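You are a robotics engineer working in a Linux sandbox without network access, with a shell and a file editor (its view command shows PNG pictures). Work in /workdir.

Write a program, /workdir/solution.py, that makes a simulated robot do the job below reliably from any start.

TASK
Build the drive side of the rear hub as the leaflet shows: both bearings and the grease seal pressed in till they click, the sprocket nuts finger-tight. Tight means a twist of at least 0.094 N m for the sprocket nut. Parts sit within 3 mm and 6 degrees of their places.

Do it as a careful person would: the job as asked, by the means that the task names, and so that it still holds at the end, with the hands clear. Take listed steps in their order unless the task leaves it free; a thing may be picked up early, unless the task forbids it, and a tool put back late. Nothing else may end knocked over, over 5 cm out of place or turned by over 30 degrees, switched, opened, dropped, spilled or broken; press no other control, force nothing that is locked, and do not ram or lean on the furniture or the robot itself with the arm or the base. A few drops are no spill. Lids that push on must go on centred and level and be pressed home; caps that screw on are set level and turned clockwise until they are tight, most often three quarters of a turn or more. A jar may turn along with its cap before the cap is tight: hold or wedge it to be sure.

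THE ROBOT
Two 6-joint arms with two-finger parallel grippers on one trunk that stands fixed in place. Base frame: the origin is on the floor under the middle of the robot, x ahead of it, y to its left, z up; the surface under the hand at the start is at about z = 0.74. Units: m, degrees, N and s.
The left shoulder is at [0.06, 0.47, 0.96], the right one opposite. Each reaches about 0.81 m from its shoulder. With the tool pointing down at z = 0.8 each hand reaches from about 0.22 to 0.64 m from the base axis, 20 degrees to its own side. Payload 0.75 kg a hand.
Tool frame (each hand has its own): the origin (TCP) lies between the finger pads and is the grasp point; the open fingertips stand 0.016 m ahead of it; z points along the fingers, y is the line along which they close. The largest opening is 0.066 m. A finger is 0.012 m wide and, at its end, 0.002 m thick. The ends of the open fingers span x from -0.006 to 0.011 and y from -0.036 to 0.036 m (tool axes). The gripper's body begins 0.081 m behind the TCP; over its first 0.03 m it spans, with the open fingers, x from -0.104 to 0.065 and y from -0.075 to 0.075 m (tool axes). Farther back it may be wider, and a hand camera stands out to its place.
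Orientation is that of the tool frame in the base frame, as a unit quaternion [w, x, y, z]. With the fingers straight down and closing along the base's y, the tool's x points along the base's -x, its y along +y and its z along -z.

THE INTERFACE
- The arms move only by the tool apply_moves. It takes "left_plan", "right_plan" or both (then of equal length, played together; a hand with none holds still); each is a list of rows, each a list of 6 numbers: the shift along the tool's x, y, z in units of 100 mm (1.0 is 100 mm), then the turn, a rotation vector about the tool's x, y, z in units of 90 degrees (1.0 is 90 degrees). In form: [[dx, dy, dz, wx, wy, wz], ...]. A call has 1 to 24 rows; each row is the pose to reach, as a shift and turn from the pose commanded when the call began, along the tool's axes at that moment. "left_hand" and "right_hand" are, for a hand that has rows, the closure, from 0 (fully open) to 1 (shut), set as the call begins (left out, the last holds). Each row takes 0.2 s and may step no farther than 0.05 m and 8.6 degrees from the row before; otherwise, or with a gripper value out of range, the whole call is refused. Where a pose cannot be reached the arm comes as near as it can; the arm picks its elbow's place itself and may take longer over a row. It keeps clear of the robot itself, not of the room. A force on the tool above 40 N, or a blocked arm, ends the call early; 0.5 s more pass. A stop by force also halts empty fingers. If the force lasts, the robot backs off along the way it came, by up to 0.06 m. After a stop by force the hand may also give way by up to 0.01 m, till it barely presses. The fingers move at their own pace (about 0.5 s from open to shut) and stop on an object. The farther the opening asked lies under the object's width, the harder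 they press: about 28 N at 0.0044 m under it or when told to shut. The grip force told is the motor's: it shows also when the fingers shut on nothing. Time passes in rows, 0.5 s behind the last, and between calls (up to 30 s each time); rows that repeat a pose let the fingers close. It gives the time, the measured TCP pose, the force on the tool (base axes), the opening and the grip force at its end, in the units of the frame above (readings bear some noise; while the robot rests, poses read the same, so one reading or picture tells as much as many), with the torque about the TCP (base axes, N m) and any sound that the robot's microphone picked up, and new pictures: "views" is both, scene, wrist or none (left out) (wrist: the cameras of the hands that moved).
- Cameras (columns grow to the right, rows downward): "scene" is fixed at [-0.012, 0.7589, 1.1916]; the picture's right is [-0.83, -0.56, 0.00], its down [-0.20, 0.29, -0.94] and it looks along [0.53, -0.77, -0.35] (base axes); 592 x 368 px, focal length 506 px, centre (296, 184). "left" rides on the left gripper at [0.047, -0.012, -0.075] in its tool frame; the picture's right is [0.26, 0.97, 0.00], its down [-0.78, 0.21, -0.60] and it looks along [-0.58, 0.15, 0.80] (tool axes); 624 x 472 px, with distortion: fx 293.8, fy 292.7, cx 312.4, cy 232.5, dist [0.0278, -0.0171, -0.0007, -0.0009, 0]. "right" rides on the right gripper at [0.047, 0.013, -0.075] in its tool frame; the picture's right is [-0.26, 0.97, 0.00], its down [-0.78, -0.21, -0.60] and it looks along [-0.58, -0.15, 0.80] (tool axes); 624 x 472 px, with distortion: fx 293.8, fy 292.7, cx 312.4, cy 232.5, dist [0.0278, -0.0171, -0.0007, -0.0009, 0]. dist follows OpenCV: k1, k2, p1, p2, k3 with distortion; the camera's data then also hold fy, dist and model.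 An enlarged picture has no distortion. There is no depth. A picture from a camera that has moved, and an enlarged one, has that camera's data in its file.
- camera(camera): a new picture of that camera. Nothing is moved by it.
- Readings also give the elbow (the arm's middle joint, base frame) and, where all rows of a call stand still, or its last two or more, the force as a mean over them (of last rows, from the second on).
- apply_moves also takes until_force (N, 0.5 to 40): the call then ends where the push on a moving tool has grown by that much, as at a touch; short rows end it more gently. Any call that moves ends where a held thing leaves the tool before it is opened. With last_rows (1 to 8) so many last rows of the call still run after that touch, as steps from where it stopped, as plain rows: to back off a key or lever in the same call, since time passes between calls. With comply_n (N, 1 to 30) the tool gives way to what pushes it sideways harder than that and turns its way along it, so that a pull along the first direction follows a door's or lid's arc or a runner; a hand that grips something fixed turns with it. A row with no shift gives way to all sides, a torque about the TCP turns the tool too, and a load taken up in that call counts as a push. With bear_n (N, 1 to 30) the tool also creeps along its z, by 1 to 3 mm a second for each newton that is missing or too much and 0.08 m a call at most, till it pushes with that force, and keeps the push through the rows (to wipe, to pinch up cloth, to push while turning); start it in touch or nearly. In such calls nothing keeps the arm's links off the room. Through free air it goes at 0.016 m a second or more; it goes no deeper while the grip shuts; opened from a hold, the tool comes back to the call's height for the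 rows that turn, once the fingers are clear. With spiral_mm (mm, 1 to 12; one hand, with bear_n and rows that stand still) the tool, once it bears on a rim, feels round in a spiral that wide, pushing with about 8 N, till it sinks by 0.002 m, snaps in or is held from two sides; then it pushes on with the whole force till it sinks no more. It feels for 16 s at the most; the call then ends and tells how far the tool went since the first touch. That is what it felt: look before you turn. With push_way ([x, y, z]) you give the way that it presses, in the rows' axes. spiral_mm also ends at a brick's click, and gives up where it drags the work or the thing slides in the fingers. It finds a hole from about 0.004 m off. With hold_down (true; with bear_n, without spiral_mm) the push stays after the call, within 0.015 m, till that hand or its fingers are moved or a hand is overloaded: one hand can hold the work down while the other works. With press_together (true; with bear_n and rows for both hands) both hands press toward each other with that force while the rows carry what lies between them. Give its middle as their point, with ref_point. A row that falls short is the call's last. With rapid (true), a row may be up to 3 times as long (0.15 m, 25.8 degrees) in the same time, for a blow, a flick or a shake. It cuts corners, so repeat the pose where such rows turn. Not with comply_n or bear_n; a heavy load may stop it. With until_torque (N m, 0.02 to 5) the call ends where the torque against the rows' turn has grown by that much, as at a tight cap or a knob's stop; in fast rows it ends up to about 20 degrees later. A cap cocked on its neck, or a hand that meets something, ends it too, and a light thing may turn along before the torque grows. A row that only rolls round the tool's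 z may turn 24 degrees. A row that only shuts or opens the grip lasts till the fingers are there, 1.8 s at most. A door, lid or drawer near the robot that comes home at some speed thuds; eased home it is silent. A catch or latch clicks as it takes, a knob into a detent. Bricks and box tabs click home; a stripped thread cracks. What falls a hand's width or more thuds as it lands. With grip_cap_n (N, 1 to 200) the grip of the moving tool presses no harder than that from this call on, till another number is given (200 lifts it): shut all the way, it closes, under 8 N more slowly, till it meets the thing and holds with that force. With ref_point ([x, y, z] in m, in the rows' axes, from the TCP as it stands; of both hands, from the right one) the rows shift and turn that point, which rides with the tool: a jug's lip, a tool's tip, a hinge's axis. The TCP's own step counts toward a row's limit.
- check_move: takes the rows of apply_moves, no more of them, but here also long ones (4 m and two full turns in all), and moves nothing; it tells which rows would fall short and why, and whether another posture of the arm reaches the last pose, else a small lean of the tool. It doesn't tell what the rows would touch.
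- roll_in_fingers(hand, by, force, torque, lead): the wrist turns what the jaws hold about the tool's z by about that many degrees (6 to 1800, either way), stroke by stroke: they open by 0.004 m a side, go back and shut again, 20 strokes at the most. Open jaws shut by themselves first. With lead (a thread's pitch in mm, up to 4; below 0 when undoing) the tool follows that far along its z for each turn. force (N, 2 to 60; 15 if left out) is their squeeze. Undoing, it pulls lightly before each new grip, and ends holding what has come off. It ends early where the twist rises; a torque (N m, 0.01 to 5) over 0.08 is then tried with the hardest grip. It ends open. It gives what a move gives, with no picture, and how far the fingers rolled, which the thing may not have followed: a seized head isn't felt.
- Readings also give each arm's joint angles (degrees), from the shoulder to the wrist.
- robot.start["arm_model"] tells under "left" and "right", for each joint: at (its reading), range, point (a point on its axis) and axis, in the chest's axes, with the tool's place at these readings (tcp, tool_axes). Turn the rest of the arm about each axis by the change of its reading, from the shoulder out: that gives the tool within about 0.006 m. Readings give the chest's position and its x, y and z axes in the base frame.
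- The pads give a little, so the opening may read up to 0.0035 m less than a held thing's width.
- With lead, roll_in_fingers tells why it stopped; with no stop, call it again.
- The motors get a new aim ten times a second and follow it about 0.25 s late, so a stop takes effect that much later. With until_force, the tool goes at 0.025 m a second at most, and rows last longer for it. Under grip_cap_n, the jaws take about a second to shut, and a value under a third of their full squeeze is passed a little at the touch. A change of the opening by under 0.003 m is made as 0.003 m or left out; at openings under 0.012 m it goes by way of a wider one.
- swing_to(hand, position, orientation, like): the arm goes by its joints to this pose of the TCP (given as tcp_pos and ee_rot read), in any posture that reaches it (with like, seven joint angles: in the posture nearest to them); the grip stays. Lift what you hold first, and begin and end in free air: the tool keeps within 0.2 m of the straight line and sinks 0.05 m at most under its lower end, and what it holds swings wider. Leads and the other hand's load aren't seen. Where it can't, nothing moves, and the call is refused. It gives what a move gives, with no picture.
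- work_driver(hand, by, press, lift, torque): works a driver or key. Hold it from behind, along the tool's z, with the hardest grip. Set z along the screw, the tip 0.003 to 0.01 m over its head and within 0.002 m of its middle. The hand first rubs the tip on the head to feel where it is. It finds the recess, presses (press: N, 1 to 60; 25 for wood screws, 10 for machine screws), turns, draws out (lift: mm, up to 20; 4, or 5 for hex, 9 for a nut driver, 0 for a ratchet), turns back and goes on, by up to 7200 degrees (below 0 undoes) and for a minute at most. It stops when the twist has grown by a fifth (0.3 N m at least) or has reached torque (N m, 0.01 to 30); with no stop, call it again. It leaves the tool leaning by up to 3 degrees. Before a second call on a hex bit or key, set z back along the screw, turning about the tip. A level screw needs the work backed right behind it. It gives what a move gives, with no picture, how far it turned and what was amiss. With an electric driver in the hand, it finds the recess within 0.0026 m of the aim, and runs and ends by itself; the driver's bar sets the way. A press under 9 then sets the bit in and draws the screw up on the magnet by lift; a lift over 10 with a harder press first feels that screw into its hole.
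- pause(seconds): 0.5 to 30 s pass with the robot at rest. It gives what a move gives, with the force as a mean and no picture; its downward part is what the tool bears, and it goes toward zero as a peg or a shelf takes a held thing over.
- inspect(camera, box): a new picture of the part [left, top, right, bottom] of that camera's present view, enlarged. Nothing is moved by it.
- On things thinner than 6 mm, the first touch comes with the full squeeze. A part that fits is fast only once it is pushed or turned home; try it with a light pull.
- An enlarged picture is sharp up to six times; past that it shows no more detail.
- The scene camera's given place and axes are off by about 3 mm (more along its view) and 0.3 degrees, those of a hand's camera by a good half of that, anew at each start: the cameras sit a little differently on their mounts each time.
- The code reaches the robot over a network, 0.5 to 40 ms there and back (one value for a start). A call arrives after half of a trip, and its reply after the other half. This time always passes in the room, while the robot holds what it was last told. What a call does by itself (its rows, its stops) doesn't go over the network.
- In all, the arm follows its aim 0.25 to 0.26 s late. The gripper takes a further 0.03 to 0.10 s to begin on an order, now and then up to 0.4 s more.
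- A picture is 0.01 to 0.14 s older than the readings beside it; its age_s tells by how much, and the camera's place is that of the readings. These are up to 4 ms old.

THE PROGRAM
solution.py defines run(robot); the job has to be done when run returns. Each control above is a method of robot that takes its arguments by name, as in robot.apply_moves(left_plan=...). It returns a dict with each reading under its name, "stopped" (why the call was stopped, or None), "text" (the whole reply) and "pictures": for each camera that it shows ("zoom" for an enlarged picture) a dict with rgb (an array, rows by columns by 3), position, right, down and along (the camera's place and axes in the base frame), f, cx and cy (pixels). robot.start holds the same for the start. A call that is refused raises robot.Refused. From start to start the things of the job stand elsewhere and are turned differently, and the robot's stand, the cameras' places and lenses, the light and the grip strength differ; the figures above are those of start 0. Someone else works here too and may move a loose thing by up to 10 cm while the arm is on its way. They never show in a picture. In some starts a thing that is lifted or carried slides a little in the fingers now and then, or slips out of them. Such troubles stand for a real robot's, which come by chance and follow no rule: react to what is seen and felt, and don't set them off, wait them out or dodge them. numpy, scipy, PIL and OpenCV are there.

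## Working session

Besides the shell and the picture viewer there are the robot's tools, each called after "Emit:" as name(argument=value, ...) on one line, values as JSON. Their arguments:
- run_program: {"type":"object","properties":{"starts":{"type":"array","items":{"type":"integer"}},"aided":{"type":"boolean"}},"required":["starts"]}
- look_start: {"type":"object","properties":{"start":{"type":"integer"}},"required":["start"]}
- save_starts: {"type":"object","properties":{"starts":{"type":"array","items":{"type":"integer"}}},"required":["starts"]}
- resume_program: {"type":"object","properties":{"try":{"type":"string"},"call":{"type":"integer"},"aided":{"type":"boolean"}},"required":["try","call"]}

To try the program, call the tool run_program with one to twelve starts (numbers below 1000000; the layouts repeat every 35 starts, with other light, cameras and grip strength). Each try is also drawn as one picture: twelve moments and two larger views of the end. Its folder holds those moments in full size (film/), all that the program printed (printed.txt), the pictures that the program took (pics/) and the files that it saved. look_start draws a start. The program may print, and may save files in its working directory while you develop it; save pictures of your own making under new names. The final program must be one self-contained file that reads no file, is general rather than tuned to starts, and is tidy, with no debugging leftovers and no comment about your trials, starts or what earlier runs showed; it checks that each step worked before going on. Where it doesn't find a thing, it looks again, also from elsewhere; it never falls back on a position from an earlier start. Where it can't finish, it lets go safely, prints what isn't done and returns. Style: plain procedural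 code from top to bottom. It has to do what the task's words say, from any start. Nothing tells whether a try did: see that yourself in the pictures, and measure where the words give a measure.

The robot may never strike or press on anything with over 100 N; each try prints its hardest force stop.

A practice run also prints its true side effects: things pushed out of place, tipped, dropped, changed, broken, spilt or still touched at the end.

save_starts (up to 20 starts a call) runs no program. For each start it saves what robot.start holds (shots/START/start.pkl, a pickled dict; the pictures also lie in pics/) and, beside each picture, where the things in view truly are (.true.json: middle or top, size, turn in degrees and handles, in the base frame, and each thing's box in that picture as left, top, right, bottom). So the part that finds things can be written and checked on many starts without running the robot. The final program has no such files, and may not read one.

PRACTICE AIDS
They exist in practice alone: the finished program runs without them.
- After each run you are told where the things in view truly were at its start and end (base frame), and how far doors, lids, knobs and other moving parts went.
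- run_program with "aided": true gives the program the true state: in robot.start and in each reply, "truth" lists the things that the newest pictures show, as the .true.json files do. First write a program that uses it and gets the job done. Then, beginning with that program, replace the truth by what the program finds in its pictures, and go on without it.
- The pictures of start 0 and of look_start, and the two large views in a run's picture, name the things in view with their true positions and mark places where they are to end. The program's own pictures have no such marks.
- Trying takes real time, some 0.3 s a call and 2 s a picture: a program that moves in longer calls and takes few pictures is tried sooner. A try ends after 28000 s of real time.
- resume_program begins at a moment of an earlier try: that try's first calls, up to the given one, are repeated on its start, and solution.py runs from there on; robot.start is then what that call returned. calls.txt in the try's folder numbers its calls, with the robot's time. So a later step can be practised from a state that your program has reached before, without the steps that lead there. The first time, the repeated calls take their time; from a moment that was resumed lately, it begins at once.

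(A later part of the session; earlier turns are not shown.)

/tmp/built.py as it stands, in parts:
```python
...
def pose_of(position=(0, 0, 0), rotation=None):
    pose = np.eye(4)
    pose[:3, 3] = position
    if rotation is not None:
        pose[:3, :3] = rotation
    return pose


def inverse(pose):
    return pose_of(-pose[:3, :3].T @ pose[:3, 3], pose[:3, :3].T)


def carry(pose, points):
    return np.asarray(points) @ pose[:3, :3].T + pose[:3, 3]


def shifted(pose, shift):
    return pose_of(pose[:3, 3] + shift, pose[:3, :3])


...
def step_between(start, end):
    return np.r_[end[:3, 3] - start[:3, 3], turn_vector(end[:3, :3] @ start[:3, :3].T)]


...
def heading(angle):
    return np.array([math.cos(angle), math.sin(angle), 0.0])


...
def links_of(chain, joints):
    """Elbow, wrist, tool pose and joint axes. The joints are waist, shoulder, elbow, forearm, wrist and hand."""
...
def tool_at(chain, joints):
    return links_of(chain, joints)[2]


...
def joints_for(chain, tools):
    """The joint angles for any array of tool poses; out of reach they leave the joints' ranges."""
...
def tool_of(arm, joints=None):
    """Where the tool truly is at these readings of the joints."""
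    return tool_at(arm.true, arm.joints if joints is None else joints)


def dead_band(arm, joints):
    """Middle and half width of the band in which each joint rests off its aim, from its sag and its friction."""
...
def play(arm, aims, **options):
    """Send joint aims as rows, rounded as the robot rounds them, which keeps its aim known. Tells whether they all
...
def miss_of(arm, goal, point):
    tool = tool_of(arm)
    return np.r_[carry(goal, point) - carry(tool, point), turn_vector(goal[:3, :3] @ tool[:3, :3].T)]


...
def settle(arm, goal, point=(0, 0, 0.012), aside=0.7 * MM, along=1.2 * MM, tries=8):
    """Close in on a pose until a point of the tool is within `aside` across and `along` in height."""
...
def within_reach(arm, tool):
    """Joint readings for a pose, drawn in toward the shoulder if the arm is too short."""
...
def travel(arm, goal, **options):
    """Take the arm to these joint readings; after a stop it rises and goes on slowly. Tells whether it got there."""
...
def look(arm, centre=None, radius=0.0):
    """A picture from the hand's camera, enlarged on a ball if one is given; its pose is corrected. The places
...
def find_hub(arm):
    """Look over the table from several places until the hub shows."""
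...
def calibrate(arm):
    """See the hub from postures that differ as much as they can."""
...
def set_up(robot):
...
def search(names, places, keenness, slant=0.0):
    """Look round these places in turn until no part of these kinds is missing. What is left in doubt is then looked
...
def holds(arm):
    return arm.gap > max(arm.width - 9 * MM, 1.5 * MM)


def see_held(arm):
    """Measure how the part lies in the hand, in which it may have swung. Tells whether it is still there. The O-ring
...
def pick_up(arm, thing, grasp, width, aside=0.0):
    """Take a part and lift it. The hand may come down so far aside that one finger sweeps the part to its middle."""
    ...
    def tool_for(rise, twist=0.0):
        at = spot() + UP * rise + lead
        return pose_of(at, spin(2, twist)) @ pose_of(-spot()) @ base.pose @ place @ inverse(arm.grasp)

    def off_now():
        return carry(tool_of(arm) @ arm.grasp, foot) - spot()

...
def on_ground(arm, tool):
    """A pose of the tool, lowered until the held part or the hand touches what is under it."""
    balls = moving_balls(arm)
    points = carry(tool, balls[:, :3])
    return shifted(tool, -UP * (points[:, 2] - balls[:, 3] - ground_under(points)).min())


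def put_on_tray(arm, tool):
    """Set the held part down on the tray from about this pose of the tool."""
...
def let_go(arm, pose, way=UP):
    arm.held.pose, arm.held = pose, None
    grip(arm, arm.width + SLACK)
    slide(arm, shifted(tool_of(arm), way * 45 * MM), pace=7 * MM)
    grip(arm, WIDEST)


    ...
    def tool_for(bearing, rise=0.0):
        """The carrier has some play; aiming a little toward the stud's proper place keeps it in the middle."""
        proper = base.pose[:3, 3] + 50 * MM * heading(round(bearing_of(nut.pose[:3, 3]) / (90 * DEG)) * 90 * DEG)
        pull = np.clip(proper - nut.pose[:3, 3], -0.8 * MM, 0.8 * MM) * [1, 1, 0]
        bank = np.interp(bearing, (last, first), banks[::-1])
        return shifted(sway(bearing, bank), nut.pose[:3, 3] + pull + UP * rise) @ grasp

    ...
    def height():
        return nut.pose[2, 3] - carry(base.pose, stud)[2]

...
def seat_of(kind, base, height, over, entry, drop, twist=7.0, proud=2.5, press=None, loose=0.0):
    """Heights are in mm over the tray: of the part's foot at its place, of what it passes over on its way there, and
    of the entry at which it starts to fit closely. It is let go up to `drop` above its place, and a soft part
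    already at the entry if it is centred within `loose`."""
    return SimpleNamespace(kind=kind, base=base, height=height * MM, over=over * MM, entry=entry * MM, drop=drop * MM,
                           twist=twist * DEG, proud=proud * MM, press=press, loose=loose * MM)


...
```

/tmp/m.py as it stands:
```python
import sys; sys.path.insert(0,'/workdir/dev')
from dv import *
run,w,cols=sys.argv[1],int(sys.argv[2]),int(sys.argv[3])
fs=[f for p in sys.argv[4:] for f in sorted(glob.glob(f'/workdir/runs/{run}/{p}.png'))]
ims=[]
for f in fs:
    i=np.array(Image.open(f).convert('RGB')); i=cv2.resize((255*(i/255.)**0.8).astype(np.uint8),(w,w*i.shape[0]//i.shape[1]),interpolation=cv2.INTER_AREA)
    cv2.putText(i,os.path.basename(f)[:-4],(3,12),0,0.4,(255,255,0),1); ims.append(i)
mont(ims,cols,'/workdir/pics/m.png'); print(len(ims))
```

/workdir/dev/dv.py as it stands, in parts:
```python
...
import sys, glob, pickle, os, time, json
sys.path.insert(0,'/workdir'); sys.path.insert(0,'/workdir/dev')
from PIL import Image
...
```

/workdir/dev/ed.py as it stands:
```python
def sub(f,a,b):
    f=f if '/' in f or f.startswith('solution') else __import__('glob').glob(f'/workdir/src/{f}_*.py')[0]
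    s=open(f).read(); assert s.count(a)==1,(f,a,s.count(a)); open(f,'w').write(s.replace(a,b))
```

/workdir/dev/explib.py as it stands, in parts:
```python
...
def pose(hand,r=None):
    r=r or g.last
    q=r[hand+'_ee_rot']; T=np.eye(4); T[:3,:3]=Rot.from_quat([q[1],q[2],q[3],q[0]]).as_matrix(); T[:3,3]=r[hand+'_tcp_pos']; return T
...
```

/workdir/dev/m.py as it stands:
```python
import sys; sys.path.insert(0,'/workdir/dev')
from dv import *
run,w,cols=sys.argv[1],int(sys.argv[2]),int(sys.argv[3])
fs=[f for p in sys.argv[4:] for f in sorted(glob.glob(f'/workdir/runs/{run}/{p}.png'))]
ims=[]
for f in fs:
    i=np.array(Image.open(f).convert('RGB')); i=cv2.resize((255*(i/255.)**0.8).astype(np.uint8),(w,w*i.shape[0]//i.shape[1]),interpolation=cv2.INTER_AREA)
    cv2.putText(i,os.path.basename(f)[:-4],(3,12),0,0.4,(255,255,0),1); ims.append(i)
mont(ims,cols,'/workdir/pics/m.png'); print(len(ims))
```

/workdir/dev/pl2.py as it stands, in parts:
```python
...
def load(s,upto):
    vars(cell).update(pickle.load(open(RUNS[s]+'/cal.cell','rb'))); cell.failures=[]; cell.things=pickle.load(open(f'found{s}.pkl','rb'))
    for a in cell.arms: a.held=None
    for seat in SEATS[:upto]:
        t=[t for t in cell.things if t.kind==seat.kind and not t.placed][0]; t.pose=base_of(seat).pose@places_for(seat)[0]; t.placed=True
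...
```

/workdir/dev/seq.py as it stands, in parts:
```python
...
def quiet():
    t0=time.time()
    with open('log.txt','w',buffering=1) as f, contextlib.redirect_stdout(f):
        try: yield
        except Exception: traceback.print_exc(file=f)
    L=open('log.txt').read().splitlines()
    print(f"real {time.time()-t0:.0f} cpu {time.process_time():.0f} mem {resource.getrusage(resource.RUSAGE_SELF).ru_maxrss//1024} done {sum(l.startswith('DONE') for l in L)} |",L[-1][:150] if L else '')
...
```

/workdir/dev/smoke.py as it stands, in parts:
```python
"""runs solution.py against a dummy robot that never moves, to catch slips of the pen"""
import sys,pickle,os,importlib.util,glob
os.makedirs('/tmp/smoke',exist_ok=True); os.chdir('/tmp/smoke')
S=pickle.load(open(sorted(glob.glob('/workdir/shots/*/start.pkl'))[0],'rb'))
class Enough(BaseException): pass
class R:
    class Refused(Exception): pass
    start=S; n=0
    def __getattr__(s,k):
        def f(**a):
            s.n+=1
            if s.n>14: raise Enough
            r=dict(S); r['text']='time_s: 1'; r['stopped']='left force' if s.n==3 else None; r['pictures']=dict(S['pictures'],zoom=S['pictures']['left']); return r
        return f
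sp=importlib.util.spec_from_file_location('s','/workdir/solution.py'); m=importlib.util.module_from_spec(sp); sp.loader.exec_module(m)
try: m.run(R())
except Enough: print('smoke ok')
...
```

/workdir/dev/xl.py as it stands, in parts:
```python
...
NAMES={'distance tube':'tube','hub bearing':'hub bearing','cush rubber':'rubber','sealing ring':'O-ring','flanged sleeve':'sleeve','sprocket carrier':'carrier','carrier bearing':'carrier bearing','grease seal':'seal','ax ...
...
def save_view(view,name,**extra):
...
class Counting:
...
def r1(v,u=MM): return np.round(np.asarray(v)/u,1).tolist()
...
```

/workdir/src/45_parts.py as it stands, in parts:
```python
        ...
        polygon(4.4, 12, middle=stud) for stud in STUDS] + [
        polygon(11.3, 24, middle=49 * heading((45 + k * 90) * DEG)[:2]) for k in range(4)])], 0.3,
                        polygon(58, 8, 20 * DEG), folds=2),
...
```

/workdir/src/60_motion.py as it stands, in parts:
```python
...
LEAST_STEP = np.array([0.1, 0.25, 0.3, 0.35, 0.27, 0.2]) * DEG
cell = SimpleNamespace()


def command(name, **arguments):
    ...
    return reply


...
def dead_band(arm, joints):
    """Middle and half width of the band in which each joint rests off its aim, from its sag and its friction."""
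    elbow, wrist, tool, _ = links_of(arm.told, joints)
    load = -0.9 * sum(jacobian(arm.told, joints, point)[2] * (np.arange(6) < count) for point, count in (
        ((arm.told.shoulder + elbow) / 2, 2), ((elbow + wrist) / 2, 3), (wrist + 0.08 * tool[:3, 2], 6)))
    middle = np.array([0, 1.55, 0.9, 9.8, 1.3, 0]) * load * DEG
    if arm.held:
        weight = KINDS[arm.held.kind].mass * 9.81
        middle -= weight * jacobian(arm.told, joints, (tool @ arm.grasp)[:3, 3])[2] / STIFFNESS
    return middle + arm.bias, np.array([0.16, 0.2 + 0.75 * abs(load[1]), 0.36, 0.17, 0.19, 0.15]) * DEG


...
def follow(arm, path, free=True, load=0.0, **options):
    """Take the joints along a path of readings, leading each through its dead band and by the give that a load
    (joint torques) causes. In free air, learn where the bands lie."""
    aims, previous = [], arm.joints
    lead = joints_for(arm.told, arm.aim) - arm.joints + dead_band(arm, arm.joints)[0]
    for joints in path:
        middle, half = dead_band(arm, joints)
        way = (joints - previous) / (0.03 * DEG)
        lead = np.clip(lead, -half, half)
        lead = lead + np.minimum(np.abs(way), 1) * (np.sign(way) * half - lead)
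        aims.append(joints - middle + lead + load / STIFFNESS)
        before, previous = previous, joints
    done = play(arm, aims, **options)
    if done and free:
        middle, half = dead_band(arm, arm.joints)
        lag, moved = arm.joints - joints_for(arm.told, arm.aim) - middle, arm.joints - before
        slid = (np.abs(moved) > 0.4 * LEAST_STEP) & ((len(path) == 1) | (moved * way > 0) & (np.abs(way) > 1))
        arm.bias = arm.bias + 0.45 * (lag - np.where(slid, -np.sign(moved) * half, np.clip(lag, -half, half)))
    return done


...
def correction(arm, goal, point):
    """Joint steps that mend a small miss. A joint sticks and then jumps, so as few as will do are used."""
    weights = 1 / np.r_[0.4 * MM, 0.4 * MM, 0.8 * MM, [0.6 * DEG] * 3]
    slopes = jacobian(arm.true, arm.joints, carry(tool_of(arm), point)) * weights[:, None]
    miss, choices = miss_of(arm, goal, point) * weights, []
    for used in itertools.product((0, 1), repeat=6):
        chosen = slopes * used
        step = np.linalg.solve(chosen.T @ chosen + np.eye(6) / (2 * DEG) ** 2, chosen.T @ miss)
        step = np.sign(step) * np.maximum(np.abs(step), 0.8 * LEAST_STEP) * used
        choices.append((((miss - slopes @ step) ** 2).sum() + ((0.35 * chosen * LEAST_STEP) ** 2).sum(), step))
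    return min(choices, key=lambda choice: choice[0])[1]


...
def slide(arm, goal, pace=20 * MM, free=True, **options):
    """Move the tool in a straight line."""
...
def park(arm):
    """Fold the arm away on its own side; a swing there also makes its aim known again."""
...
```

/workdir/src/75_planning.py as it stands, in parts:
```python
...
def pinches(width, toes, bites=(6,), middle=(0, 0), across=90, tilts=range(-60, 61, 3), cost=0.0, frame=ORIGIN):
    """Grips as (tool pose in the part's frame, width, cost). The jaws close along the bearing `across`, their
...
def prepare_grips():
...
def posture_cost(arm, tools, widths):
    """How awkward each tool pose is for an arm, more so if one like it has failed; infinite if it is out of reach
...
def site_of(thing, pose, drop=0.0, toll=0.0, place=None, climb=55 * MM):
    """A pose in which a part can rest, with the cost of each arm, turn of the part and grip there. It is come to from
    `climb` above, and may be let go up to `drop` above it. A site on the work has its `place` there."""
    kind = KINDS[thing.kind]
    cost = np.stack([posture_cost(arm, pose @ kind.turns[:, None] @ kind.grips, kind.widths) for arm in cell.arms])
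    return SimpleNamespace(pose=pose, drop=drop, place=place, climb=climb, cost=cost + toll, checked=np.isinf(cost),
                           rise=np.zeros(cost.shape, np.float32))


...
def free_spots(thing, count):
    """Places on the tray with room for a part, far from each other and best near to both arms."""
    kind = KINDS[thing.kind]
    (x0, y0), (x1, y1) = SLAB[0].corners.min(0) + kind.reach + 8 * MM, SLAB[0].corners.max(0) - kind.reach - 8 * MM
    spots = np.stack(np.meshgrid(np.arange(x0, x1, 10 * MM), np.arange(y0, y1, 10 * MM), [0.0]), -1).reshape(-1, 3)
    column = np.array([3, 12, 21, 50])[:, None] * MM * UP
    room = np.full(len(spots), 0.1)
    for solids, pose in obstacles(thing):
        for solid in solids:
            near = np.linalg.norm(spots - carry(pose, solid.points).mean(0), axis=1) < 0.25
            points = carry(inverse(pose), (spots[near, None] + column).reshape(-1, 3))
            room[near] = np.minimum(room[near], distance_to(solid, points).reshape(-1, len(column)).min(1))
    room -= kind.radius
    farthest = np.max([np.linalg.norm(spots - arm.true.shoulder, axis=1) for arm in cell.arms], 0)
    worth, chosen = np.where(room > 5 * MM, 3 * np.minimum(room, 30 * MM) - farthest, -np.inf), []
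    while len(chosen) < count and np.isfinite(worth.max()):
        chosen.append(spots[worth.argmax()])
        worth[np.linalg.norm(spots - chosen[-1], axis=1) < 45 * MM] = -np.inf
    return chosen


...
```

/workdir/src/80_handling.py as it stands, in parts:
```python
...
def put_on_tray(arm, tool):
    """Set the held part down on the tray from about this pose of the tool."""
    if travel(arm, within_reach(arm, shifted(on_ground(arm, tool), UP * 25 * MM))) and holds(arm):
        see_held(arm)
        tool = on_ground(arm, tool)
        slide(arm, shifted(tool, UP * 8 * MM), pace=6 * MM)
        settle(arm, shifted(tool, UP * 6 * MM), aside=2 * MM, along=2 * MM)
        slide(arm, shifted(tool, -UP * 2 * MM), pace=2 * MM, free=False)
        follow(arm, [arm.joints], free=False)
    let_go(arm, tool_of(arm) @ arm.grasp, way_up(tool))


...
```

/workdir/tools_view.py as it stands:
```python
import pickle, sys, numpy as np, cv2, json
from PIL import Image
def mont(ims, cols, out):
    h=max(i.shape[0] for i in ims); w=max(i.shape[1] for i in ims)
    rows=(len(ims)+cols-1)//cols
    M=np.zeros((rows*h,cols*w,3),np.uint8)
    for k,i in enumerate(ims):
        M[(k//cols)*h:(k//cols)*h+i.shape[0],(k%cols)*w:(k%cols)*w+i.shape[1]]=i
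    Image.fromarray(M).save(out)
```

```bash
cd /workdir; export OMP_NUM_THREADS=1; grep -c "left the tool" runs/062_start*/log.txt | tr '\n' ' '; python3 - <<'E'
import sys; sys.path.insert(0,'dev')
from ed import sub
sub('45','for k in range(4)])], 0.3,','for k in range(4)])], 0.45,')
sub('60','''cell = SimpleNamespace()
''','''STALL = 2.13 * DEG
cell = SimpleNamespace()
''')
sub('60','''    return middle + arm.bias, np.array([0.16, 0.2 + 0.75 * abs(load[1]), 0.36, 0.17, 0.19, 0.15]) * DEG
''','''    return middle + arm.bias, np.array([0.16, 0.2 + 0.5 * abs(middle[1]) / DEG, 0.36, 0.17, 0.19, 0.15]) * DEG


def strain_on(arm, joints, thing):
    """The shoulder's sag under the arm and a held thing. It rises ever slower as that nears STALL, and then no more."""
    elbow, wrist, tool, axes = links_of(arm.told, joints)
    elbow, wrist, tcp = (np.cross(point - arm.told.shoulder, axes[..., 1, :])[..., 2]
                         for point in (elbow, wrist, tool[..., :3, 3]))
    return 1.4 * DEG * (elbow + 1.1 * wrist + 0.4 * tcp) + (KINDS[thing.kind].mass if thing else 0) * 9.81 * tcp / STIFFNESS[1]


def paced(arm, path):
    """The path with steps put in where the shoulder has to rise slowly. Where it can't rise, a small rise is left out,
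    and with a larger one there is no path."""
    steps = [arm.joints]
    for joints in path:
        last, spare = steps[-1], STALL - strain_on(arm, steps[-1], arm.held)
        rise = max(0.0, last[1] - joints[1])
        if spare < 0 and rise > 2 * DEG:
            return []
        joints = joints + np.eye(6)[1] * rise * (spare < 0)
        steps += list(np.linspace(last, joints, 2 + int((last[1] - joints[1]).clip(0) / max(4 * spare, 0.3 * DEG)))[1:])
    return steps[1:]
''')
sub('60','''    aims, previous = [], arm.joints
''','''    path, aims, previous = paced(arm, path), [], arm.joints
''')
sub('60','''    done = play(arm, aims, **options)
''','''    done = bool(aims) and play(arm, aims, **options)
''')
sub('60','''    miss, choices = miss_of(arm, goal, point) * weights, []
''','''    miss, choices = miss_of(arm, goal, point) * weights, []
    stalled = strain_on(arm, arm.joints, arm.held) > STALL
''')
sub('60','''        choices.append((((miss - slopes @ step) ** 2).sum() + ((0.35 * chosen * LEAST_STEP) ** 2).sum(), step))
''','''        if not (stalled and step[1] < 0):
            choices.append((((miss - slopes @ step) ** 2).sum() + ((0.35 * chosen * LEAST_STEP) ** 2).sum(), step))
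''')
sub('75','''    cost = np.stack([posture_cost(arm, pose @ kind.turns[:, None] @ kind.grips, kind.widths) for arm in cell.arms])
''','''    tools = pose @ kind.turns[:, None] @ kind.grips
    cost = np.stack([posture_cost(arm, tools, kind.widths) for arm in cell.arms])
    for arm, costs in zip(cell.arms, cost):
        strain = strain_on(arm, joints_for(arm.true, tools[np.isfinite(costs)]), thing)
        costs[np.isfinite(costs)] += (2000 if place is None else 30) * np.maximum(0, strain / STALL - 0.87) ** 2
''')
sub('75','''    (x0, y0), (x1, y1) = SLAB[0].corners.min(0) + kind.reach + 8 * MM, SLAB[0].corners.max(0) - kind.reach - 8 * MM
''','''    inset = min(kind.reach + 8 * MM, 44 * MM)
    (x0, y0), (x1, y1) = SLAB[0].corners.min(0) + inset, SLAB[0].corners.max(0) - inset
''')
sub('80','''    """Set the held part down on the tray from about this pose of the tool."""
    if travel(arm, within_reach(arm, shifted(on_ground(arm, tool), UP * 25 * MM))) and holds(arm):
        see_held(arm)
''','''    """Set the held part down on the tray from about this pose of the tool, or if the arm can't get there, where it is."""
    if not travel(arm, within_reach(arm, shifted(on_ground(arm, tool), UP * 25 * MM))):
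        tool = tool_of(arm)
    if holds(arm):
        see_held(arm)
''')
E
cat > dev/t1.py <<'E'
from pl2 import *
load(13,0); arm=cell.arms[0]; th=[t for t in cell.things if t.kind=='sprocket'][0]
for q in ([0,50.1,65.1,0,20,0],[0,56.1,53.8,0,25,0],[0,53.1,52.6,0,40,0],[0,60.8,38.3,0,46,0]):
    q=np.array(q)*DEG; arm.held=None; m0=dead_band(arm,q)[0][1]-arm.bias[1]; arm.held=th; arm.grasp=pose_of((0,.05,.012))
    print(r1(m0*10,DEG),r1(strain_on(arm,q,None)*10,DEG),r1((dead_band(arm,q)[0][1]-arm.bias[1])*10,DEG),r1(strain_on(arm,q,th)*10,DEG), r1(np.hypot(*(tool_at(arm.told,q)[:2,3]-arm.told.shoulder[:2]))))
E
cd dev; python3 t1.py
```

```text
runs/062_start0/log.txt:19 runs/062_start1/log.txt:0 runs/062_start12/log.txt:53 runs/062_start13/log.txt:7 runs/062_start17/log.txt:32 runs/062_start18/log.txt:0 runs/062_start2/log.txt:1 runs/062_start4/log.txt:2 runs/062_start5/log.txt:2 runs/062_start7/log.txt:0 14.6 14.7 20.9 20.9 646.8
15.5 15.6 22.1 22.1 677.4
15.2 15.3 21.5 21.5 645.9
16.1 16.2 22.7 22.7 677.5
```

```bash
cd /workdir; export OMP_NUM_THREADS=1; sed -i 's/^STALL = 2.13/STALL = 2.16/' src/60_motion.py
cat > solution.py <<'E'
import sys; sys.path.insert(0,'/workdir/dev')
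from seq import *
from dv import *
def run(robot):
  with quiet():
    r=Counting(robot); dv.set_up(r); prepare_grips(); arm=cell.arms[1]
    for a in cell.arms: park(a)
    find_hub(arm) and calibrate(arm); cell.arms[0].true.shoulder=cell.arms[0].true.shoulder+[0,1,0]
    K=KINDS['sprocket']
    for toe,tilt in ((1,45),(-2,45),(1,21),(-2,21)):
        cell.things=cell.things[:1]; search(['sprocket'],[np.array([-0.07,-.26,0])],1)
        th=[t for t in cell.things if t.kind=='sprocket'][0]
        K.grips,K.widths,K.costs=map(np.array,zip(*sum((pinches(44.5,(toe,),(6.5,),50*heading(k*360/34*DEG)[:2],k*360/34,tilts=(-tilt,tilt)) for k in range(17)),[])))
        site=site_of(th,th.pose); c=site.cost[1]; k,g=np.unravel_index(c.argmin(),c.shape); th.pose=th.pose@K.turns[k]
        ok=pick_up(arm,th,K.grips[g],K.widths[g]); print('toe',toe,'tilt',tilt,ok,r1(th.pose[:3,3]))
        if not arm.held: continue
        out=[]; t0=r.last['time_s']
        for i in range(9):
            slide(arm,shifted(tool_of(arm),UP*(.04 if i%2==0 else -.03)),pace=.02); dv.command('pause',seconds=4); 
            rep=r.camera(camera='right'); T=[t for t in rep['truth'] if NAMES.get(t['name'])=='sprocket']
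            if not holds(arm): out.append('LOST'); break
            see_held(arm); d=step_between(inverse(K.grips[g]),arm.grasp)
            out.append(f"{r.last['time_s']-t0:.0f}s g{arm.gap/MM:.1f} t{T[0]['tilt'] if T else None} dz{(th.taken_at[:3,:3]@d[:3])[2]/MM:.1f}")
        print('   ',' | '.join(out),'force',r.last['right_gripper_force'])
        if holds(arm): put_on_tray(arm,shifted(th.taken_at,np.array([-.107,-.27,0])-th.pose[:3,3]*[1,1,0]))
        else: let_go(arm,th.pose)
    park(arm)
E
python3 -c "import ast;ast.parse(open('solution.py').read())"; python3 dev/smoke.py 2>&1 | tail -3
```

```text
  !! 3 apply_moves left force
     at ['follow', 'travel', 'park', 'run', '<module>'] right [0.282, -0.0599, 1.0854] [61.5, 24.6, 0.0, 50.4, 0.1, 105.7, 61.1] [0.5, 1.5, 0.3] 0.066
```

Emit:
run_program(starts=[17,0], aided=true)

```text
start 17: the program ran to its end; ended at 57 s after 37 calls; force stops 0; side effects: hub sprocket is still touched; picture: runs/066_start17/film.png
truly, at the start (base frame, m): distance tube middle [0.731, 0.411, 0.75], turned -89.0 degrees; sealing ring middle [0.65, 0.35, 0.765], turned -90.0 degrees; cush rubber middle [0.545, 0.2, 0.759], turned -90.0 degrees; cush rubber middle [0.545, 0.262, 0.759], turned -90.0 degrees; cush rubber middle [0.454, 0.277, 0.759], turned -69.0 degrees; cush rubber middle [0.545, 0.386, 0.759], turned -90.0 degrees; flanged sleeve middle [0.481, 0.205, 0.756], turned 172.0 degrees; sprocket carrier middle [0.625, -0.135, 0.769], turned -90.0 degrees; axle collar middle [0.722, 0.268, 0.752], turned -89.0 degrees; rear sprocket middle [0.473, -0.22, 0.762], turned -90.0 degrees; hub bearing middle [0.384, 0.201, 0.753], turned 128.0 degrees; carrier bearing middle [0.659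, -0.251, 0.755], turned 72.0 degrees; grease seal middle [0.515, -0.37, 0.744], turned 48.0 degrees; sprocket nut middle [0.671, 0.227, 0.754], turned -32.0 degrees; sprocket nut middle [0.626, 0.201, 0.754], turned 92.0 degrees; sprocket nut middle [0.404, 0.089, 0.754], turned -151.0 degrees
truly, at the end (base frame, m): distance tube middle [0.731, 0.411, 0.75], turned -89.0 degrees; sealing ring middle [0.65, 0.35, 0.765], turned -90.0 degrees; cush rubber middle [0.545, 0.2, 0.759], turned -90.0 degrees; cush rubber middle [0.545, 0.262, 0.759], turned -90.0 degrees; cush rubber middle [0.454, 0.277, 0.759], turned -69.0 degrees; cush rubber middle [0.545, 0.386, 0.759], turned -90.0 degrees; flanged sleeve middle [0.481, 0.205, 0.756], turned 172.0 degrees; sprocket carrier middle [0.625, -0.135, 0.769], turned -90.0 degrees; axle collar middle [0.722, 0.268, 0.752], turned -89.0 degrees; rear sprocket middle [0.476, -0.217, 0.796], turned -91.0 degrees; hub bearing middle [0.384, 0.201, 0.753], turned 128.0 degrees; carrier bearing middle [0.659, -0.251, 0.755], turned 72.0 degrees; sprocket nut middle [0.671, 0.227, 0.754], turned -32.0 degrees; sprocket nut middle [0.626, 0.201, 0.754], turned 92.0 degrees; sprocket nut middle [0.404, 0.089, 0.754], turned -151.0 degrees; sprocket nut middle [0.404, -0.072, 0.754], turned -47.0 degrees
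real 43 cpu 3 mem 223 done 0 | KeyError: 'time_s'

start 0: the program ran to its end; ended at 61 s after 38 calls; force stops 0; side effects: none; picture: runs/066_start0/film.png
truly, at the start (base frame, m): distance tube middle [0.63, 0.356, 0.772], turned -63.0 degrees; sealing ring middle [0.6, 0.3, 0.765], turned -90.0 degrees; cush rubber middle [0.46, 0.147, 0.759], turned 121.0 degrees; cush rubber middle [0.473, 0.337, 0.759], turned -98.0 degrees; cush rubber middle [0.503, 0.24, 0.759], turned 101.0 degrees; cush rubber middle [0.393, 0.245, 0.759], turned 92.0 degrees; flanged sleeve middle [0.356, 0.146, 0.756], turned -144.0 degrees; sprocket carrier middle [0.575, -0.185, 0.769], turned -90.0 degrees; axle collar middle [0.346, 0.085, 0.759], turned 138.0 degrees; rear sprocket middle [0.423, -0.27, 0.762], turned -90.0 degrees; hub bearing middle [0.643, 0.251, 0.755], turned 49.0 degrees; carrier bearing middle [0.657, -0.305, 0.753], turned -119.0 degrees; grease seal middle [0.517, -0.301, 0.753], turned 2.0 degrees; sprocket nut middle [0.404, 0.067, 0.754], turned -90.0 degrees; sprocket nut middle [0.351, -0.093, 0.754], turned -132.0 degrees; sprocket nut middle [0.561, 0.16, 0.754], turned -86.0 degrees
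truly, at the end (base frame, m): distance tube middle [0.63, 0.356, 0.772], turned -63.0 degrees; sealing ring middle [0.6, 0.3, 0.765], turned -90.0 degrees; cush rubber middle [0.46, 0.147, 0.759], turned 121.0 degrees; cush rubber middle [0.473, 0.337, 0.759], turned -98.0 degrees; cush rubber middle [0.503, 0.24, 0.759], turned 101.0 degrees; cush rubber middle [0.393, 0.245, 0.759], turned 92.0 degrees; flanged sleeve middle [0.356, 0.146, 0.756], turned -144.0 degrees; sprocket carrier middle [0.575, -0.185, 0.769], turned -90.0 degrees; axle collar middle [0.346, 0.085, 0.759], turned 138.0 degrees; rear sprocket middle [0.423, -0.26, 0.762], turned -88.0 degrees; hub bearing middle [0.643, 0.251, 0.755], turned 49.0 degrees; carrier bearing middle [0.657, -0.305, 0.753], turned -119.0 degrees; grease seal middle [0.517, -0.301, 0.753], turned 2.0 degrees; sprocket nut middle [0.404, 0.067, 0.754], turned -90.0 degrees; sprocket nut middle [0.351, -0.093, 0.754], turned -132.0 degrees; sprocket nut middle [0.561, 0.16, 0.754], turned -86.0 degrees
real 46 cpu 3 mem 228 done 0 | KeyError: 'right_gripper_force'
```

```bash
cd /workdir; for s in 17 0; do cut -c1-330 runs/066_start$s/log.txt; done
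```

```text
toe 1 tilt 45 True [-106.4, -270.7, 9.8]
Traceback (most recent call last):
  File "/workdir/dev/seq.py", line 52, in quiet
    try: yield
         ^^^^^
  File "solution.py", line 17, in run
    out=[]; t0=r.last['time_s']
               ~~~~~~^^^^^^^^^^
KeyError: 'time_s'
  !! 34 apply_moves stopped in row 4 (right hand): the held thing left the tool; the commanded pose is now the measured one
toe 1 tilt 45 False [-107.4, -270.3, 9.8]
Traceback (most recent call last):
  File "/workdir/dev/seq.py", line 52, in quiet
    try: yield
         ^^^^^
  File "solution.py", line 24, in run
    print('   ',' | '.join(out),'force',r.last['right_gripper_force'])
                                        ~~~~~~^^^^^^^^^^^^^^^^^^^^^^^
KeyError: 'right_gripper_force'
```

```bash
cd /workdir; export OMP_NUM_THREADS=1
cat > solution.py <<'E'
import sys; sys.path.insert(0,'/workdir/dev')
from seq import *
from dv import *
def run(robot):
  with quiet():
    r=Counting(robot); dv.set_up(r); prepare_grips(); arm=cell.arms[1]
    for a in cell.arms: park(a)
    find_hub(arm) and calibrate(arm); cell.arms[0].true.shoulder=cell.arms[0].true.shoulder+[0,1,0]
    K=KINDS['sprocket']; g0=dv.grip; N=[0]
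    def pic():
        N[0]+=1; save_view(dv.look(arm,carry(tool_of(arm),TIP),.034),f'g{N[0]:02d}')
    def grip(arm,gap,*a):
        g0(arm,gap,*a)
        if gap==0: pic(); print('  shut',N[0],r1(arm.gap))
    dv.grip=grip
    for toe,tilt,ph,w in ((1,45,0,44.5),(-2,45,0,44.5),(1,45,.5,42),(1,21,0,44.5),(-2,21,0,44.5),(1,21,.5,43)):
        cell.things=cell.things[:1]; search(['sprocket'],[np.array([-0.07,-.26,0])],1)
        th=[t for t in cell.things if t.kind=='sprocket'][0]
        K.grips,K.widths,K.costs=map(np.array,zip(*sum((pinches(44.5,(toe,),(6.5,),50*heading((k+ph)*360/34*DEG)[:2],(k+ph)*360/34,tilts=(-tilt,tilt)) for k in range(17)),[])))
        site=site_of(th,th.pose); c=site.cost[1]; k,g=np.unravel_index(c.argmin(),c.shape); th.pose=th.pose@K.turns[k]
        print('toe',toe,'tilt',tilt,'phase',ph,r1(th.pose[:3,3])); ok=pick_up(arm,th,K.grips[g],K.widths[g]); print('  ',ok,r1(arm.joints,DEG))
        if not arm.held: continue
        out=[]; t0=dv.command('pause',seconds=.5)['time_s']
        for i in range(6):
            slide(arm,shifted(tool_of(arm),UP*(.04 if i%2==0 else -.03)),pace=.02); rp=dv.command('pause',seconds=6)
            rep=r.camera(camera='right'); T=[t for t in rep['truth'] if NAMES.get(t['name'])=='sprocket']
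            if not holds(arm): out.append('LOST'); break
            see_held(arm); d=step_between(inverse(K.grips[g]),arm.grasp)
            out.append(f"{rp['time_s']-t0:.0f}s g{arm.gap/MM:.1f} t{T[0]['tilt'] if T else None} dz{(th.taken_at[:3,:3]@d[:3])[2]/MM:.1f}")
        print('   ',' | '.join(out),'force',rp['right_gripper_force'])
        if holds(arm): put_on_tray(arm,shifted(th.taken_at,np.array([-.107,-.27,0])-th.pose[:3,3]*[1,1,0]))
        else: let_go(arm,th.pose)
    park(arm)
E
python3 -c "import ast;ast.parse(open('solution.py').read())"
```

```text
(no output)
```

Emit:
run_program(starts=[17,0], aided=true)

```text
start 17: the program ran to its end; ended at 317 s after 219 calls; force stops 0; side effects: none; picture: runs/067_start17/film.png
truly, at the start (base frame, m): distance tube middle [0.731, 0.411, 0.75], turned -89.0 degrees; sealing ring middle [0.65, 0.35, 0.765], turned -90.0 degrees; cush rubber middle [0.545, 0.2, 0.759], turned -90.0 degrees; cush rubber middle [0.545, 0.262, 0.759], turned -90.0 degrees; cush rubber middle [0.454, 0.277, 0.759], turned -69.0 degrees; cush rubber middle [0.545, 0.386, 0.759], turned -90.0 degrees; flanged sleeve middle [0.481, 0.205, 0.756], turned 172.0 degrees; sprocket carrier middle [0.625, -0.135, 0.769], turned -90.0 degrees; axle collar middle [0.722, 0.268, 0.752], turned -89.0 degrees; rear sprocket middle [0.473, -0.22, 0.762], turned -90.0 degrees; hub bearing middle [0.384, 0.201, 0.753], turned 128.0 degrees; carrier bearing middle [0.659, -0.251, 0.755], turned 72.0 degrees; grease seal middle [0.515, -0.37, 0.744], turned 48.0 degrees; sprocket nut middle [0.671, 0.227, 0.754], turned -32.0 degrees; sprocket nut middle [0.626, 0.201, 0.754], turned 92.0 degrees; sprocket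 nut middle [0.404, 0.089, 0.754], turned -151.0 degrees
truly, at the end (base frame, m): distance tube middle [0.731, 0.411, 0.75], turned -89.0 degrees; sealing ring middle [0.65, 0.35, 0.765], turned -90.0 degrees; cush rubber middle [0.545, 0.2, 0.759], turned -90.0 degrees; cush rubber middle [0.545, 0.262, 0.759], turned -90.0 degrees; cush rubber middle [0.454, 0.277, 0.759], turned -69.0 degrees; cush rubber middle [0.545, 0.386, 0.759], turned -90.0 degrees; flanged sleeve middle [0.481, 0.205, 0.756], turned 172.0 degrees; sprocket carrier middle [0.625, -0.135, 0.769], turned -90.0 degrees; axle collar middle [0.722, 0.268, 0.752], turned -89.0 degrees; rear sprocket middle [0.465, -0.212, 0.762], turned -86.0 degrees; hub bearing middle [0.384, 0.201, 0.753], turned 128.0 degrees; carrier bearing middle [0.659, -0.251, 0.755], turned 72.0 degrees; grease seal middle [0.515, -0.37, 0.744], turned 48.0 degrees; sprocket nut middle [0.671, 0.227, 0.754], turned -32.0 degrees; sprocket nut middle [0.626, 0.201, 0.754], turned 92.0 degrees; sprocket nut middle [0.404, 0.089, 0.754], turned -151.0 degrees
real 274 cpu 13 mem 225 done 0 |     LOST force 24.7

start 0: the program ran to its end; ended at 395 s after 280 calls; force stops 0; side effects: none; picture: runs/067_start0/film.png
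truly, at the start (base frame, m): distance tube middle [0.63, 0.356, 0.772], turned -63.0 degrees; sealing ring middle [0.6, 0.3, 0.765], turned -90.0 degrees; cush rubber middle [0.46, 0.147, 0.759], turned 121.0 degrees; cush rubber middle [0.473, 0.337, 0.759], turned -98.0 degrees; cush rubber middle [0.503, 0.24, 0.759], turned 101.0 degrees; cush rubber middle [0.393, 0.245, 0.759], turned 92.0 degrees; flanged sleeve middle [0.356, 0.146, 0.756], turned -144.0 degrees; sprocket carrier middle [0.575, -0.185, 0.769], turned -90.0 degrees; axle collar middle [0.346, 0.085, 0.759], turned 138.0 degrees; rear sprocket middle [0.423, -0.27, 0.762], turned -90.0 degrees; hub bearing middle [0.643, 0.251, 0.755], turned 49.0 degrees; carrier bearing middle [0.657, -0.305, 0.753], turned -119.0 degrees; grease seal middle [0.517, -0.301, 0.753], turned 2.0 degrees; sprocket nut middle [0.404, 0.067, 0.754], turned -90.0 degrees; sprocket nut middle [0.351, -0.093, 0.754], turned -132.0 degrees; sprocket nut middle [0.561, 0.16, 0.754], turned -86.0 degrees
truly, at the end (base frame, m): distance tube middle [0.63, 0.356, 0.772], turned -63.0 degrees; sealing ring middle [0.6, 0.3, 0.765], turned -90.0 degrees; cush rubber middle [0.46, 0.147, 0.759], turned 121.0 degrees; cush rubber middle [0.473, 0.337, 0.759], turned -98.0 degrees; cush rubber middle [0.503, 0.24, 0.759], turned 101.0 degrees; cush rubber middle [0.393, 0.245, 0.759], turned 92.0 degrees; flanged sleeve middle [0.356, 0.146, 0.756], turned -144.0 degrees; sprocket carrier middle [0.575, -0.185, 0.769], turned -90.0 degrees; axle collar middle [0.346, 0.085, 0.759], turned 138.0 degrees; rear sprocket middle [0.424, -0.272, 0.762], turned -85.0 degrees; hub bearing middle [0.643, 0.251, 0.755], turned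 49.0 degrees; carrier bearing middle [0.657, -0.305, 0.753], turned -119.0 degrees; grease seal middle [0.517, -0.301, 0.753], turned 2.0 degrees; sprocket nut middle [0.404, 0.067, 0.754], turned -90.0 degrees; sprocket nut middle [0.351, -0.093, 0.754], turned -132.0 degrees; sprocket nut middle [0.561, 0.16, 0.754], turned -86.0 degrees
real 366 cpu 15 mem 225 done 0 |     8s g43.4 t2 dz-3.6 | 15s g43.4 t2 dz-3.8 | 23s g43.4 t2 dz-4.0 | 30s g43.4 t2 dz-4.0 | 38s g43.4 t2 dz-4.0 | 46s g43.4 t2 dz-4.0 force 26.2
```

```bash
cd /workdir; for s in 17 0; do cut -c1-260 runs/067_start$s/log.txt | sed 's/; the commanded.*//'; done; python3 dev/m.py 067_start0 1500 3 'g0*.png'
```

```text
toe 1 tilt 45 phase 0 [-106.9, -269.9, 10.0]
  shut 1 43.7
  !! 36 apply_moves stopped in row 3 (right hand): the held thing left the tool
   False [11.7, 50.9, 79.4, 63.3, 52.2, 63.9]
    LOST force 25.0
toe -2 tilt 45 phase 0 [-109.1, -269.1, 10.0]
  shut 2 44.4
   True [12.1, 52.1, 80.8, 63.1, 50.4, 62.7]
    8s g44.4 t3 dz0.6 | 16s g44.4 t4 dz0.5 | 24s g44.4 t4 dz0.5 | 32s g44.4 t4 dz0.4 | 40s g44.4 t4 dz0.4 | 48s g44.4 t5 dz0.4 force 32.2
toe 1 tilt 45 phase 0.5 [-106.0, -269.5, 10.0]
  shut 3 43.3
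   True [11.8, 50.3, 84.0, 66.1, 47.6, 63.0]
    8s g43.3 t3 dz-1.0 | LOST force 22.1
toe 1 tilt 21 phase 0 [-113.3, -260.5, 9.9]
  shut 4 43.8
  !! 135 apply_moves stopped in row 4 (right hand): the held thing left the tool
   False [21.8, 43.5, 83.5, 26.8, 37.2, 117.3]
    LOST force 24.7
toe -2 tilt 21 phase 0 [-116.5, -258.8, 10.0]
  shut 5 43.9
   True [22.6, 42.8, 87.2, 25.4, 32.5, 124.5]
    8s g43.9 t2 dz0.0 | 15s g43.9 t2 dz0.1 | 23s g43.9 t2 dz0.0 | 31s g43.9 t2 dz0.0 | 38s g43.9 t3 dz0.0 | 46s g43.9 t3 dz0.0 force 31.4
toe 1 tilt 21 phase 0.5 [-104.0, -268.1, 10.0]
  shut 6 43.7
   True [20.7, 43.6, 84.5, 25.9, 35.5, 121.0]
  !! 211 apply_moves stopped in row 3 (right hand): the held thing left the tool
    LOST force 24.7
toe 1 tilt 45 phase 0 [-107.0, -270.4, 9.8]
  shut 1 43.4
  !! 36 apply_moves stopped in row 4 (right hand): the held thing left the tool
   False [9.9, 52.9, 75.9, 29.2, 87.9, 24.0]
    LOST force 22.2
toe -2 tilt 45 phase 0 [-108.8, -260.6, 9.9]
  shut 2 43.7
   True [9.0, 51.6, 85.3, 57.1, 60.6, 46.2]
    8s g43.7 t4 dz-4.0 | 15s g43.7 t5 dz-4.0 | 23s g43.7 t6 dz-4.0 | 30s g43.7 t6 dz-4.0 | 38s g43.7 t7 dz-4.1 | 46s g43.7 t7 dz-4.0 force 28.4
toe 1 tilt 45 phase 0.5 [-105.5, -269.8, 10.0]
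  shut 3 43.4
   True [7.2, 48.0, 88.9, 59.4, 57.6, 49.7]
    8s g43.4 t3 dz0.1 | 15s g43.4 t4 dz0.1 | 23s g43.4 t4 dz-0.0 | 30s g43.4 t4 dz-0.0 | 38s g43.4 t5 dz-0.1 | 46s g43.4 t5 dz-0.1 force 28.0
toe 1 tilt 21 phase 0 [-105.0, -268.5, 10.0]
  shut 4 44.3
  !! 167 apply_moves stopped in row 4 (right hand): the held thing left the tool
   False [16.3, 40.8, 89.4, 32.3, 45.0, 83.8]
    LOST force 20.3
toe -2 tilt 21 phase 0 [-109.3, -268.6, 9.9]
  shut 5 44.6
   True [16.1, 37.3, 98.3, 32.0, 34.4, 99.1]
    8s g44.6 t1 dz0.8 | 15s g44.6 t1 dz0.8 | 23s g44.6 t2 dz0.8 | 30s g44.6 t2 dz0.8 | 38s g44.6 t2 dz0.8 | 46s g44.6 t2 dz0.8 force 27.8
toe 1 tilt 21 phase 0.5 [-105.7, -268.9, 10.0]
  shut 6 44.0
   True [15.7, 35.8, 99.7, 32.8, 32.6, 103.9]
    8s g43.4 t2 dz-3.6 | 15s g43.4 t2 dz-3.8 | 23s g43.4 t2 dz-4.0 | 30s g43.4 t2 dz-4.0 | 38s g43.4 t2 dz-4.0 | 46s g43.4 t2 dz-4.0 force 26.2Traceback (most recent call last):
  File "/workdir/dev/m.py", line 9, in <module>
    mont(ims,cols,'/workdir/pics/m.png'); print(len(ims))
    ~~~~^^^^^^^^^^^^^^^^^^^^^^^^^^^^^^^^
  File "/workdir/tools_view.py", line 4, in mont
    h=max(i.shape[0] for i in ims); w=max(i.shape[1] for i in ims)
ValueError: max() iterable argument is empty
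```

```bash
cd /workdir; export OMP_NUM_THREADS=1; python3 - <<'E'
import sys; sys.path.insert(0,'dev')
from ed import sub
sub('75','''        return sum((pinches(44.5, (1,), (6.5,), 50 * heading(k * 360 / 34 * DEG)[:2], k * 360 / 34)
                    for k in range(17)), [])
''','''        return sum((pinches(44.5, (toe,), (6.5,), 50 * heading(across * DEG)[:2], across, cost=cost)
                    for toe, tooth, cost in ((-2, 0, 0), (0.9, 0.5, 8)) for across in (np.arange(17) + tooth) * 360 / 34), [])
''')
sub('75','''    """Places on the tray with room for a part, far from each other and best near to both arms."""
''','''    """Places on the tray with room for a part, far from each other and best near to both arms. The thin sprocket may
    hang over the edge, where the fingers get past its underside."""
''')
sub('75','''    inset = min(kind.reach + 8 * MM, 44 * MM)
''','''    inset = 13 * MM if thing.kind == "sprocket" else min(kind.reach + 8 * MM, 44 * MM)
''')
sub('90','seat_of("sprocket", "carrier", 90.4, 129, 108.8, 20, twist=1.5)','seat_of("sprocket", "carrier", 90.4, 129, 110.5, 22, twist=0, loose=0.7)')
sub('90','''    of the entry at which it starts to fit closely. It is let go up to `drop` above its place, and a soft part
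    already at the entry if it is centred within `loose`."""''','''    of the entry at which it starts to fit closely. It is let go up to `drop` above its place, and already at the entry
    if it is centred within `loose`."""''')
sub('60','''def settle(arm, goal, point=(0, 0, 0.012), aside=0.7 * MM, along=1.2 * MM, tries=8):
    """Close in on a pose until a point of the tool is within `aside` across and `along` in height."""''','''def settle(arm, goal, point=(0, 0, 0.012), aside=0.7 * MM, along=1.2 * MM, about=1.5 * DEG, tries=8):
    """Close in on a pose until a point of the tool is within `aside` across and `along` in height, and the tool is
    turned about the vertical by less than `about`."""''')
sub('60','''        if np.hypot(*miss[:2]) < aside * slack and abs(miss[2]) < along * slack and np.linalg.norm(miss[3:]) < 1.5 * DEG:
''','''        if (np.hypot(*miss[:2]) < aside * slack and abs(miss[2]) < along * slack and abs(miss[5]) < about * slack
                and np.linalg.norm(miss[3:]) < 1.5 * DEG):
''')
sub('80','''        settle(arm, tool_for(rise), carry(arm.grasp, foot), aside, along)
''','''        settle(arm, tool_for(rise), carry(arm.grasp, foot), aside, along, 1.4 * aside / KINDS[thing.kind].radius)
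''')
sub('80','''        if holds(arm) and (off_now()[2] < entry - 0.6 * depth or np.hypot(*off_now()[:2]) < seat.loose):
''','''        entered = off_now()[2] < entry - 0.6 * depth and (depth > 0 or not seat.loose)
        if holds(arm) and (entered or np.hypot(*off_now()[:2]) < seat.loose):
''')
E
cat dev/pl1.py | head -40; grep -h -A4 "^== seal" runs/062_start*/log.txt | grep "^   in\|^== seal" | cut -c1-130 | head -30
```

```text
from seq import *
from dv import *
import multiprocessing as mp
def one(s):
    prepare_grips(); vars(cell).update(pickle.load(open(RUNS[s]+'/cal.cell','rb'))); cell.failures=[]; cell.things=pickle.load(open(f'found{s}.pkl','rb')); out=[]; t0=time.time()
    for a in cell.arms: a.held=None
    for seat in SEATS:
        for it in range(5):
            ch=next_move(seat)
            L=[t for t in cell.things if t.kind==seat.kind and not t.placed]
            if ch[1] is None:
                t1=time.time(); p=plan_fetch(ch[0]); out.append(f'fetch {time.time()-t1:.0f}s '+str(p and (p[0].hand,r1(p[3:]),np.round(joints_for(p[0].true,ch[0].pose@p[2]@pose_of((0,p[4],0)))/DEG).tolist())))
                out.append(f'NONE {seat.kind} '+str([(np.round(t.pose[:3,3]/MM).tolist(),round(angle_between(t.pose[:3,2],UP)/DEG)) for t in L]))
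                if L: L[0].placed=True; L[0].pose=base_of(seat).pose@places_for(seat)[0]
                break
            th,(side,g,a,b)=ch; K=KINDS[th.kind]; ta=a.cost[side,:,g].argmin(); tb=b.cost[side,:,g].argmin(); A=a.pose@K.turns[ta]@K.grips[g]; B=b.pose@K.turns[tb]@K.grips[g]
            t=round(angle_between(th.pose[:3,2],UP)/DEG); c=a.cost[side,ta,g]+b.cost[side,tb,g]; wo=way_out(th)
            if b.place is None or 10<t<170 or c>6 or wo.any(): out.append(f"{th.kind} t{t}>{'seat' if b.place is not None else 'tray t%d'%round(angle_between(b.pose[:3,2],UP)/DEG)} {HANDS[side][0]} c{c:.1f} tilt{angle_between(A[:3,2],-UP)/DEG:.0f}/{angle_between(B[:3,2],-UP)/DEG:.0f} w{K.widths[g]/MM:.0f}"+(f' out{r1(wo)}' if wo.any() else ''))
            if b.place is None:
                th.pose=b.pose
                if th.kind=='rubber' and 20<angle_between(b.pose[:3,2],UP)/DEG<50: th.pose=rested(K,spin(2,bearing_of(b.pose[:3,1])-90*DEG),b.pose[:3,3])
            else:
                th.pose=base_of(seat).pose@b.place; th.placed=True
                if th.kind=='nut':
                    p=plan_strokes(th,th.pose[:3,3]-UP*THREAD)
                    if p is None or p[2]-p[3]<50*DEG: out.append('strokes '+(str(round((p[2]-p[3])/DEG)) if p else 'NONE'))
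                break
    print(s,f'{time.time()-t0:.0f}s',' | '.join(out),flush=True)
if __name__=='__main__': mp.Pool(2).map(one,[int(a) for a in sys.argv[1:]] or sorted(RUNS),1)
== seal right [ -14. -301.    0.] t 1 -> [ -0.   0. 101.] t 0 cost 0.5 1.5 tilt 33 33 w 40.0 rise 6
   in [ 1.  -0.4  0.1] [ 1.  -2.5  0.4] 1.9
   in [0.1 0.3 0.9] [ 0.9 -2.   0.5] 1.9
   in [0.7 0.1 1. ] [-0.8 -0.3  0.7] 1.9
   in [0.6 0.2 1.1] [ 1.2 -0.2  0.6] 1.9
== seal right [ -21. -320.    0.] t 1 -> [ -0.   1. 101.] t 0 cost 0.8 2.6 tilt 43 42 w 40.0 rise 6
   in [ 0.3  0.7 -0.3] [ 0.2 -0.4 -0.6] 1.9
== seal right [ -21. -345.    0.] t 0 -> [  0.  -0. 101.] t 0 cost 0.5 1.6 tilt 33 33 w 40.0 rise 6
   in [ 0.  -0.2 -1. ] [ 0.6 -0.5 -0.4] 1.7
== seal left [-161.   -1.    0.] t 0 -> [  0.  -0. 101.] t 0 cost 0.5 1.5 tilt 33 33 w 40.0 rise 6
   in [ 0.2  0.3 -0.3] [ 0.3  1.2 -0.6] 1.7
   in [ 0.4 -0.3  0.1] [-0.   0.2 -1. ] 1.7
== seal right [  -5. -438.   -9.] t 0 -> [-161. -162.    0.] t 0 cost 0.2 0.2 tilt 12 12 w 40.0 rise 0
== seal left [-161. -162.    0.] t 1 -> [ -1.  -0. 101.] t 0 cost 0.2 1.1 tilt 12 12 w 40.0 rise 6
   in [ 0.9 -0.7  1. ] [2.6 0.8 1.3] 2.0
   in [ 0.8 -1.   0.5] [0.2 0.6 1.7] 2.0
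   in [ 1.6 -0.4  2.3] [0.6 0.4 2.5] 2.0
   in [1.1 0.4 1.5] [-0.4  0.2  1.7] 2.0
== seal right [ -63. -421.   -9.] t 0 -> [ -0.  -0. 101.] t 0 cost 1.1 2.7 tilt 48 48 w 40.0 rise 6
   in [ 0.4 -0.5  0.2] [ 0.1 -0.7  1. ] 1.9
   in [ 0.6 -0.3  0.9] [-2.1  1.2  1.3] 1.9
   in [0.3 0.5 2.9] [ 2.3 -2.8  1.1] 1.9
   in [ 3.1 -1.5  2.1] [ 1.3 -1.7  1.9] 1.9
== seal left [-158.  -40.    0.] t 0 -> [ -0.  -0. 101.] t 0 cost 0.6 1.7 tilt 36 36 w 40.0 rise 6
   in [0.4 0.3 0.1] [-0.   0.4  0.6] 1.9
== seal right [-156. -324.    0.] t 0 -> [  0.  -0. 101.] t 0 cost 1.5 1.4 tilt 30 30 w 40.0 rise 6
== seal right [ 122. -326.   -1.] t 25 -> [  0.  -1. 101.] t 0 cost 0.3 1.5 tilt 11 33 w 40.0 rise 6
   in [1.5 0.1 1.9] [ 1.2 -1.9  1.8] 1.8
   in [ 1.6 -0.8  1.6] [ 1.4 -2.3  1.5] 1.8
   in [-0.5  1.   3.6] [ 2.1 -1.6  1.5] 1.8
```

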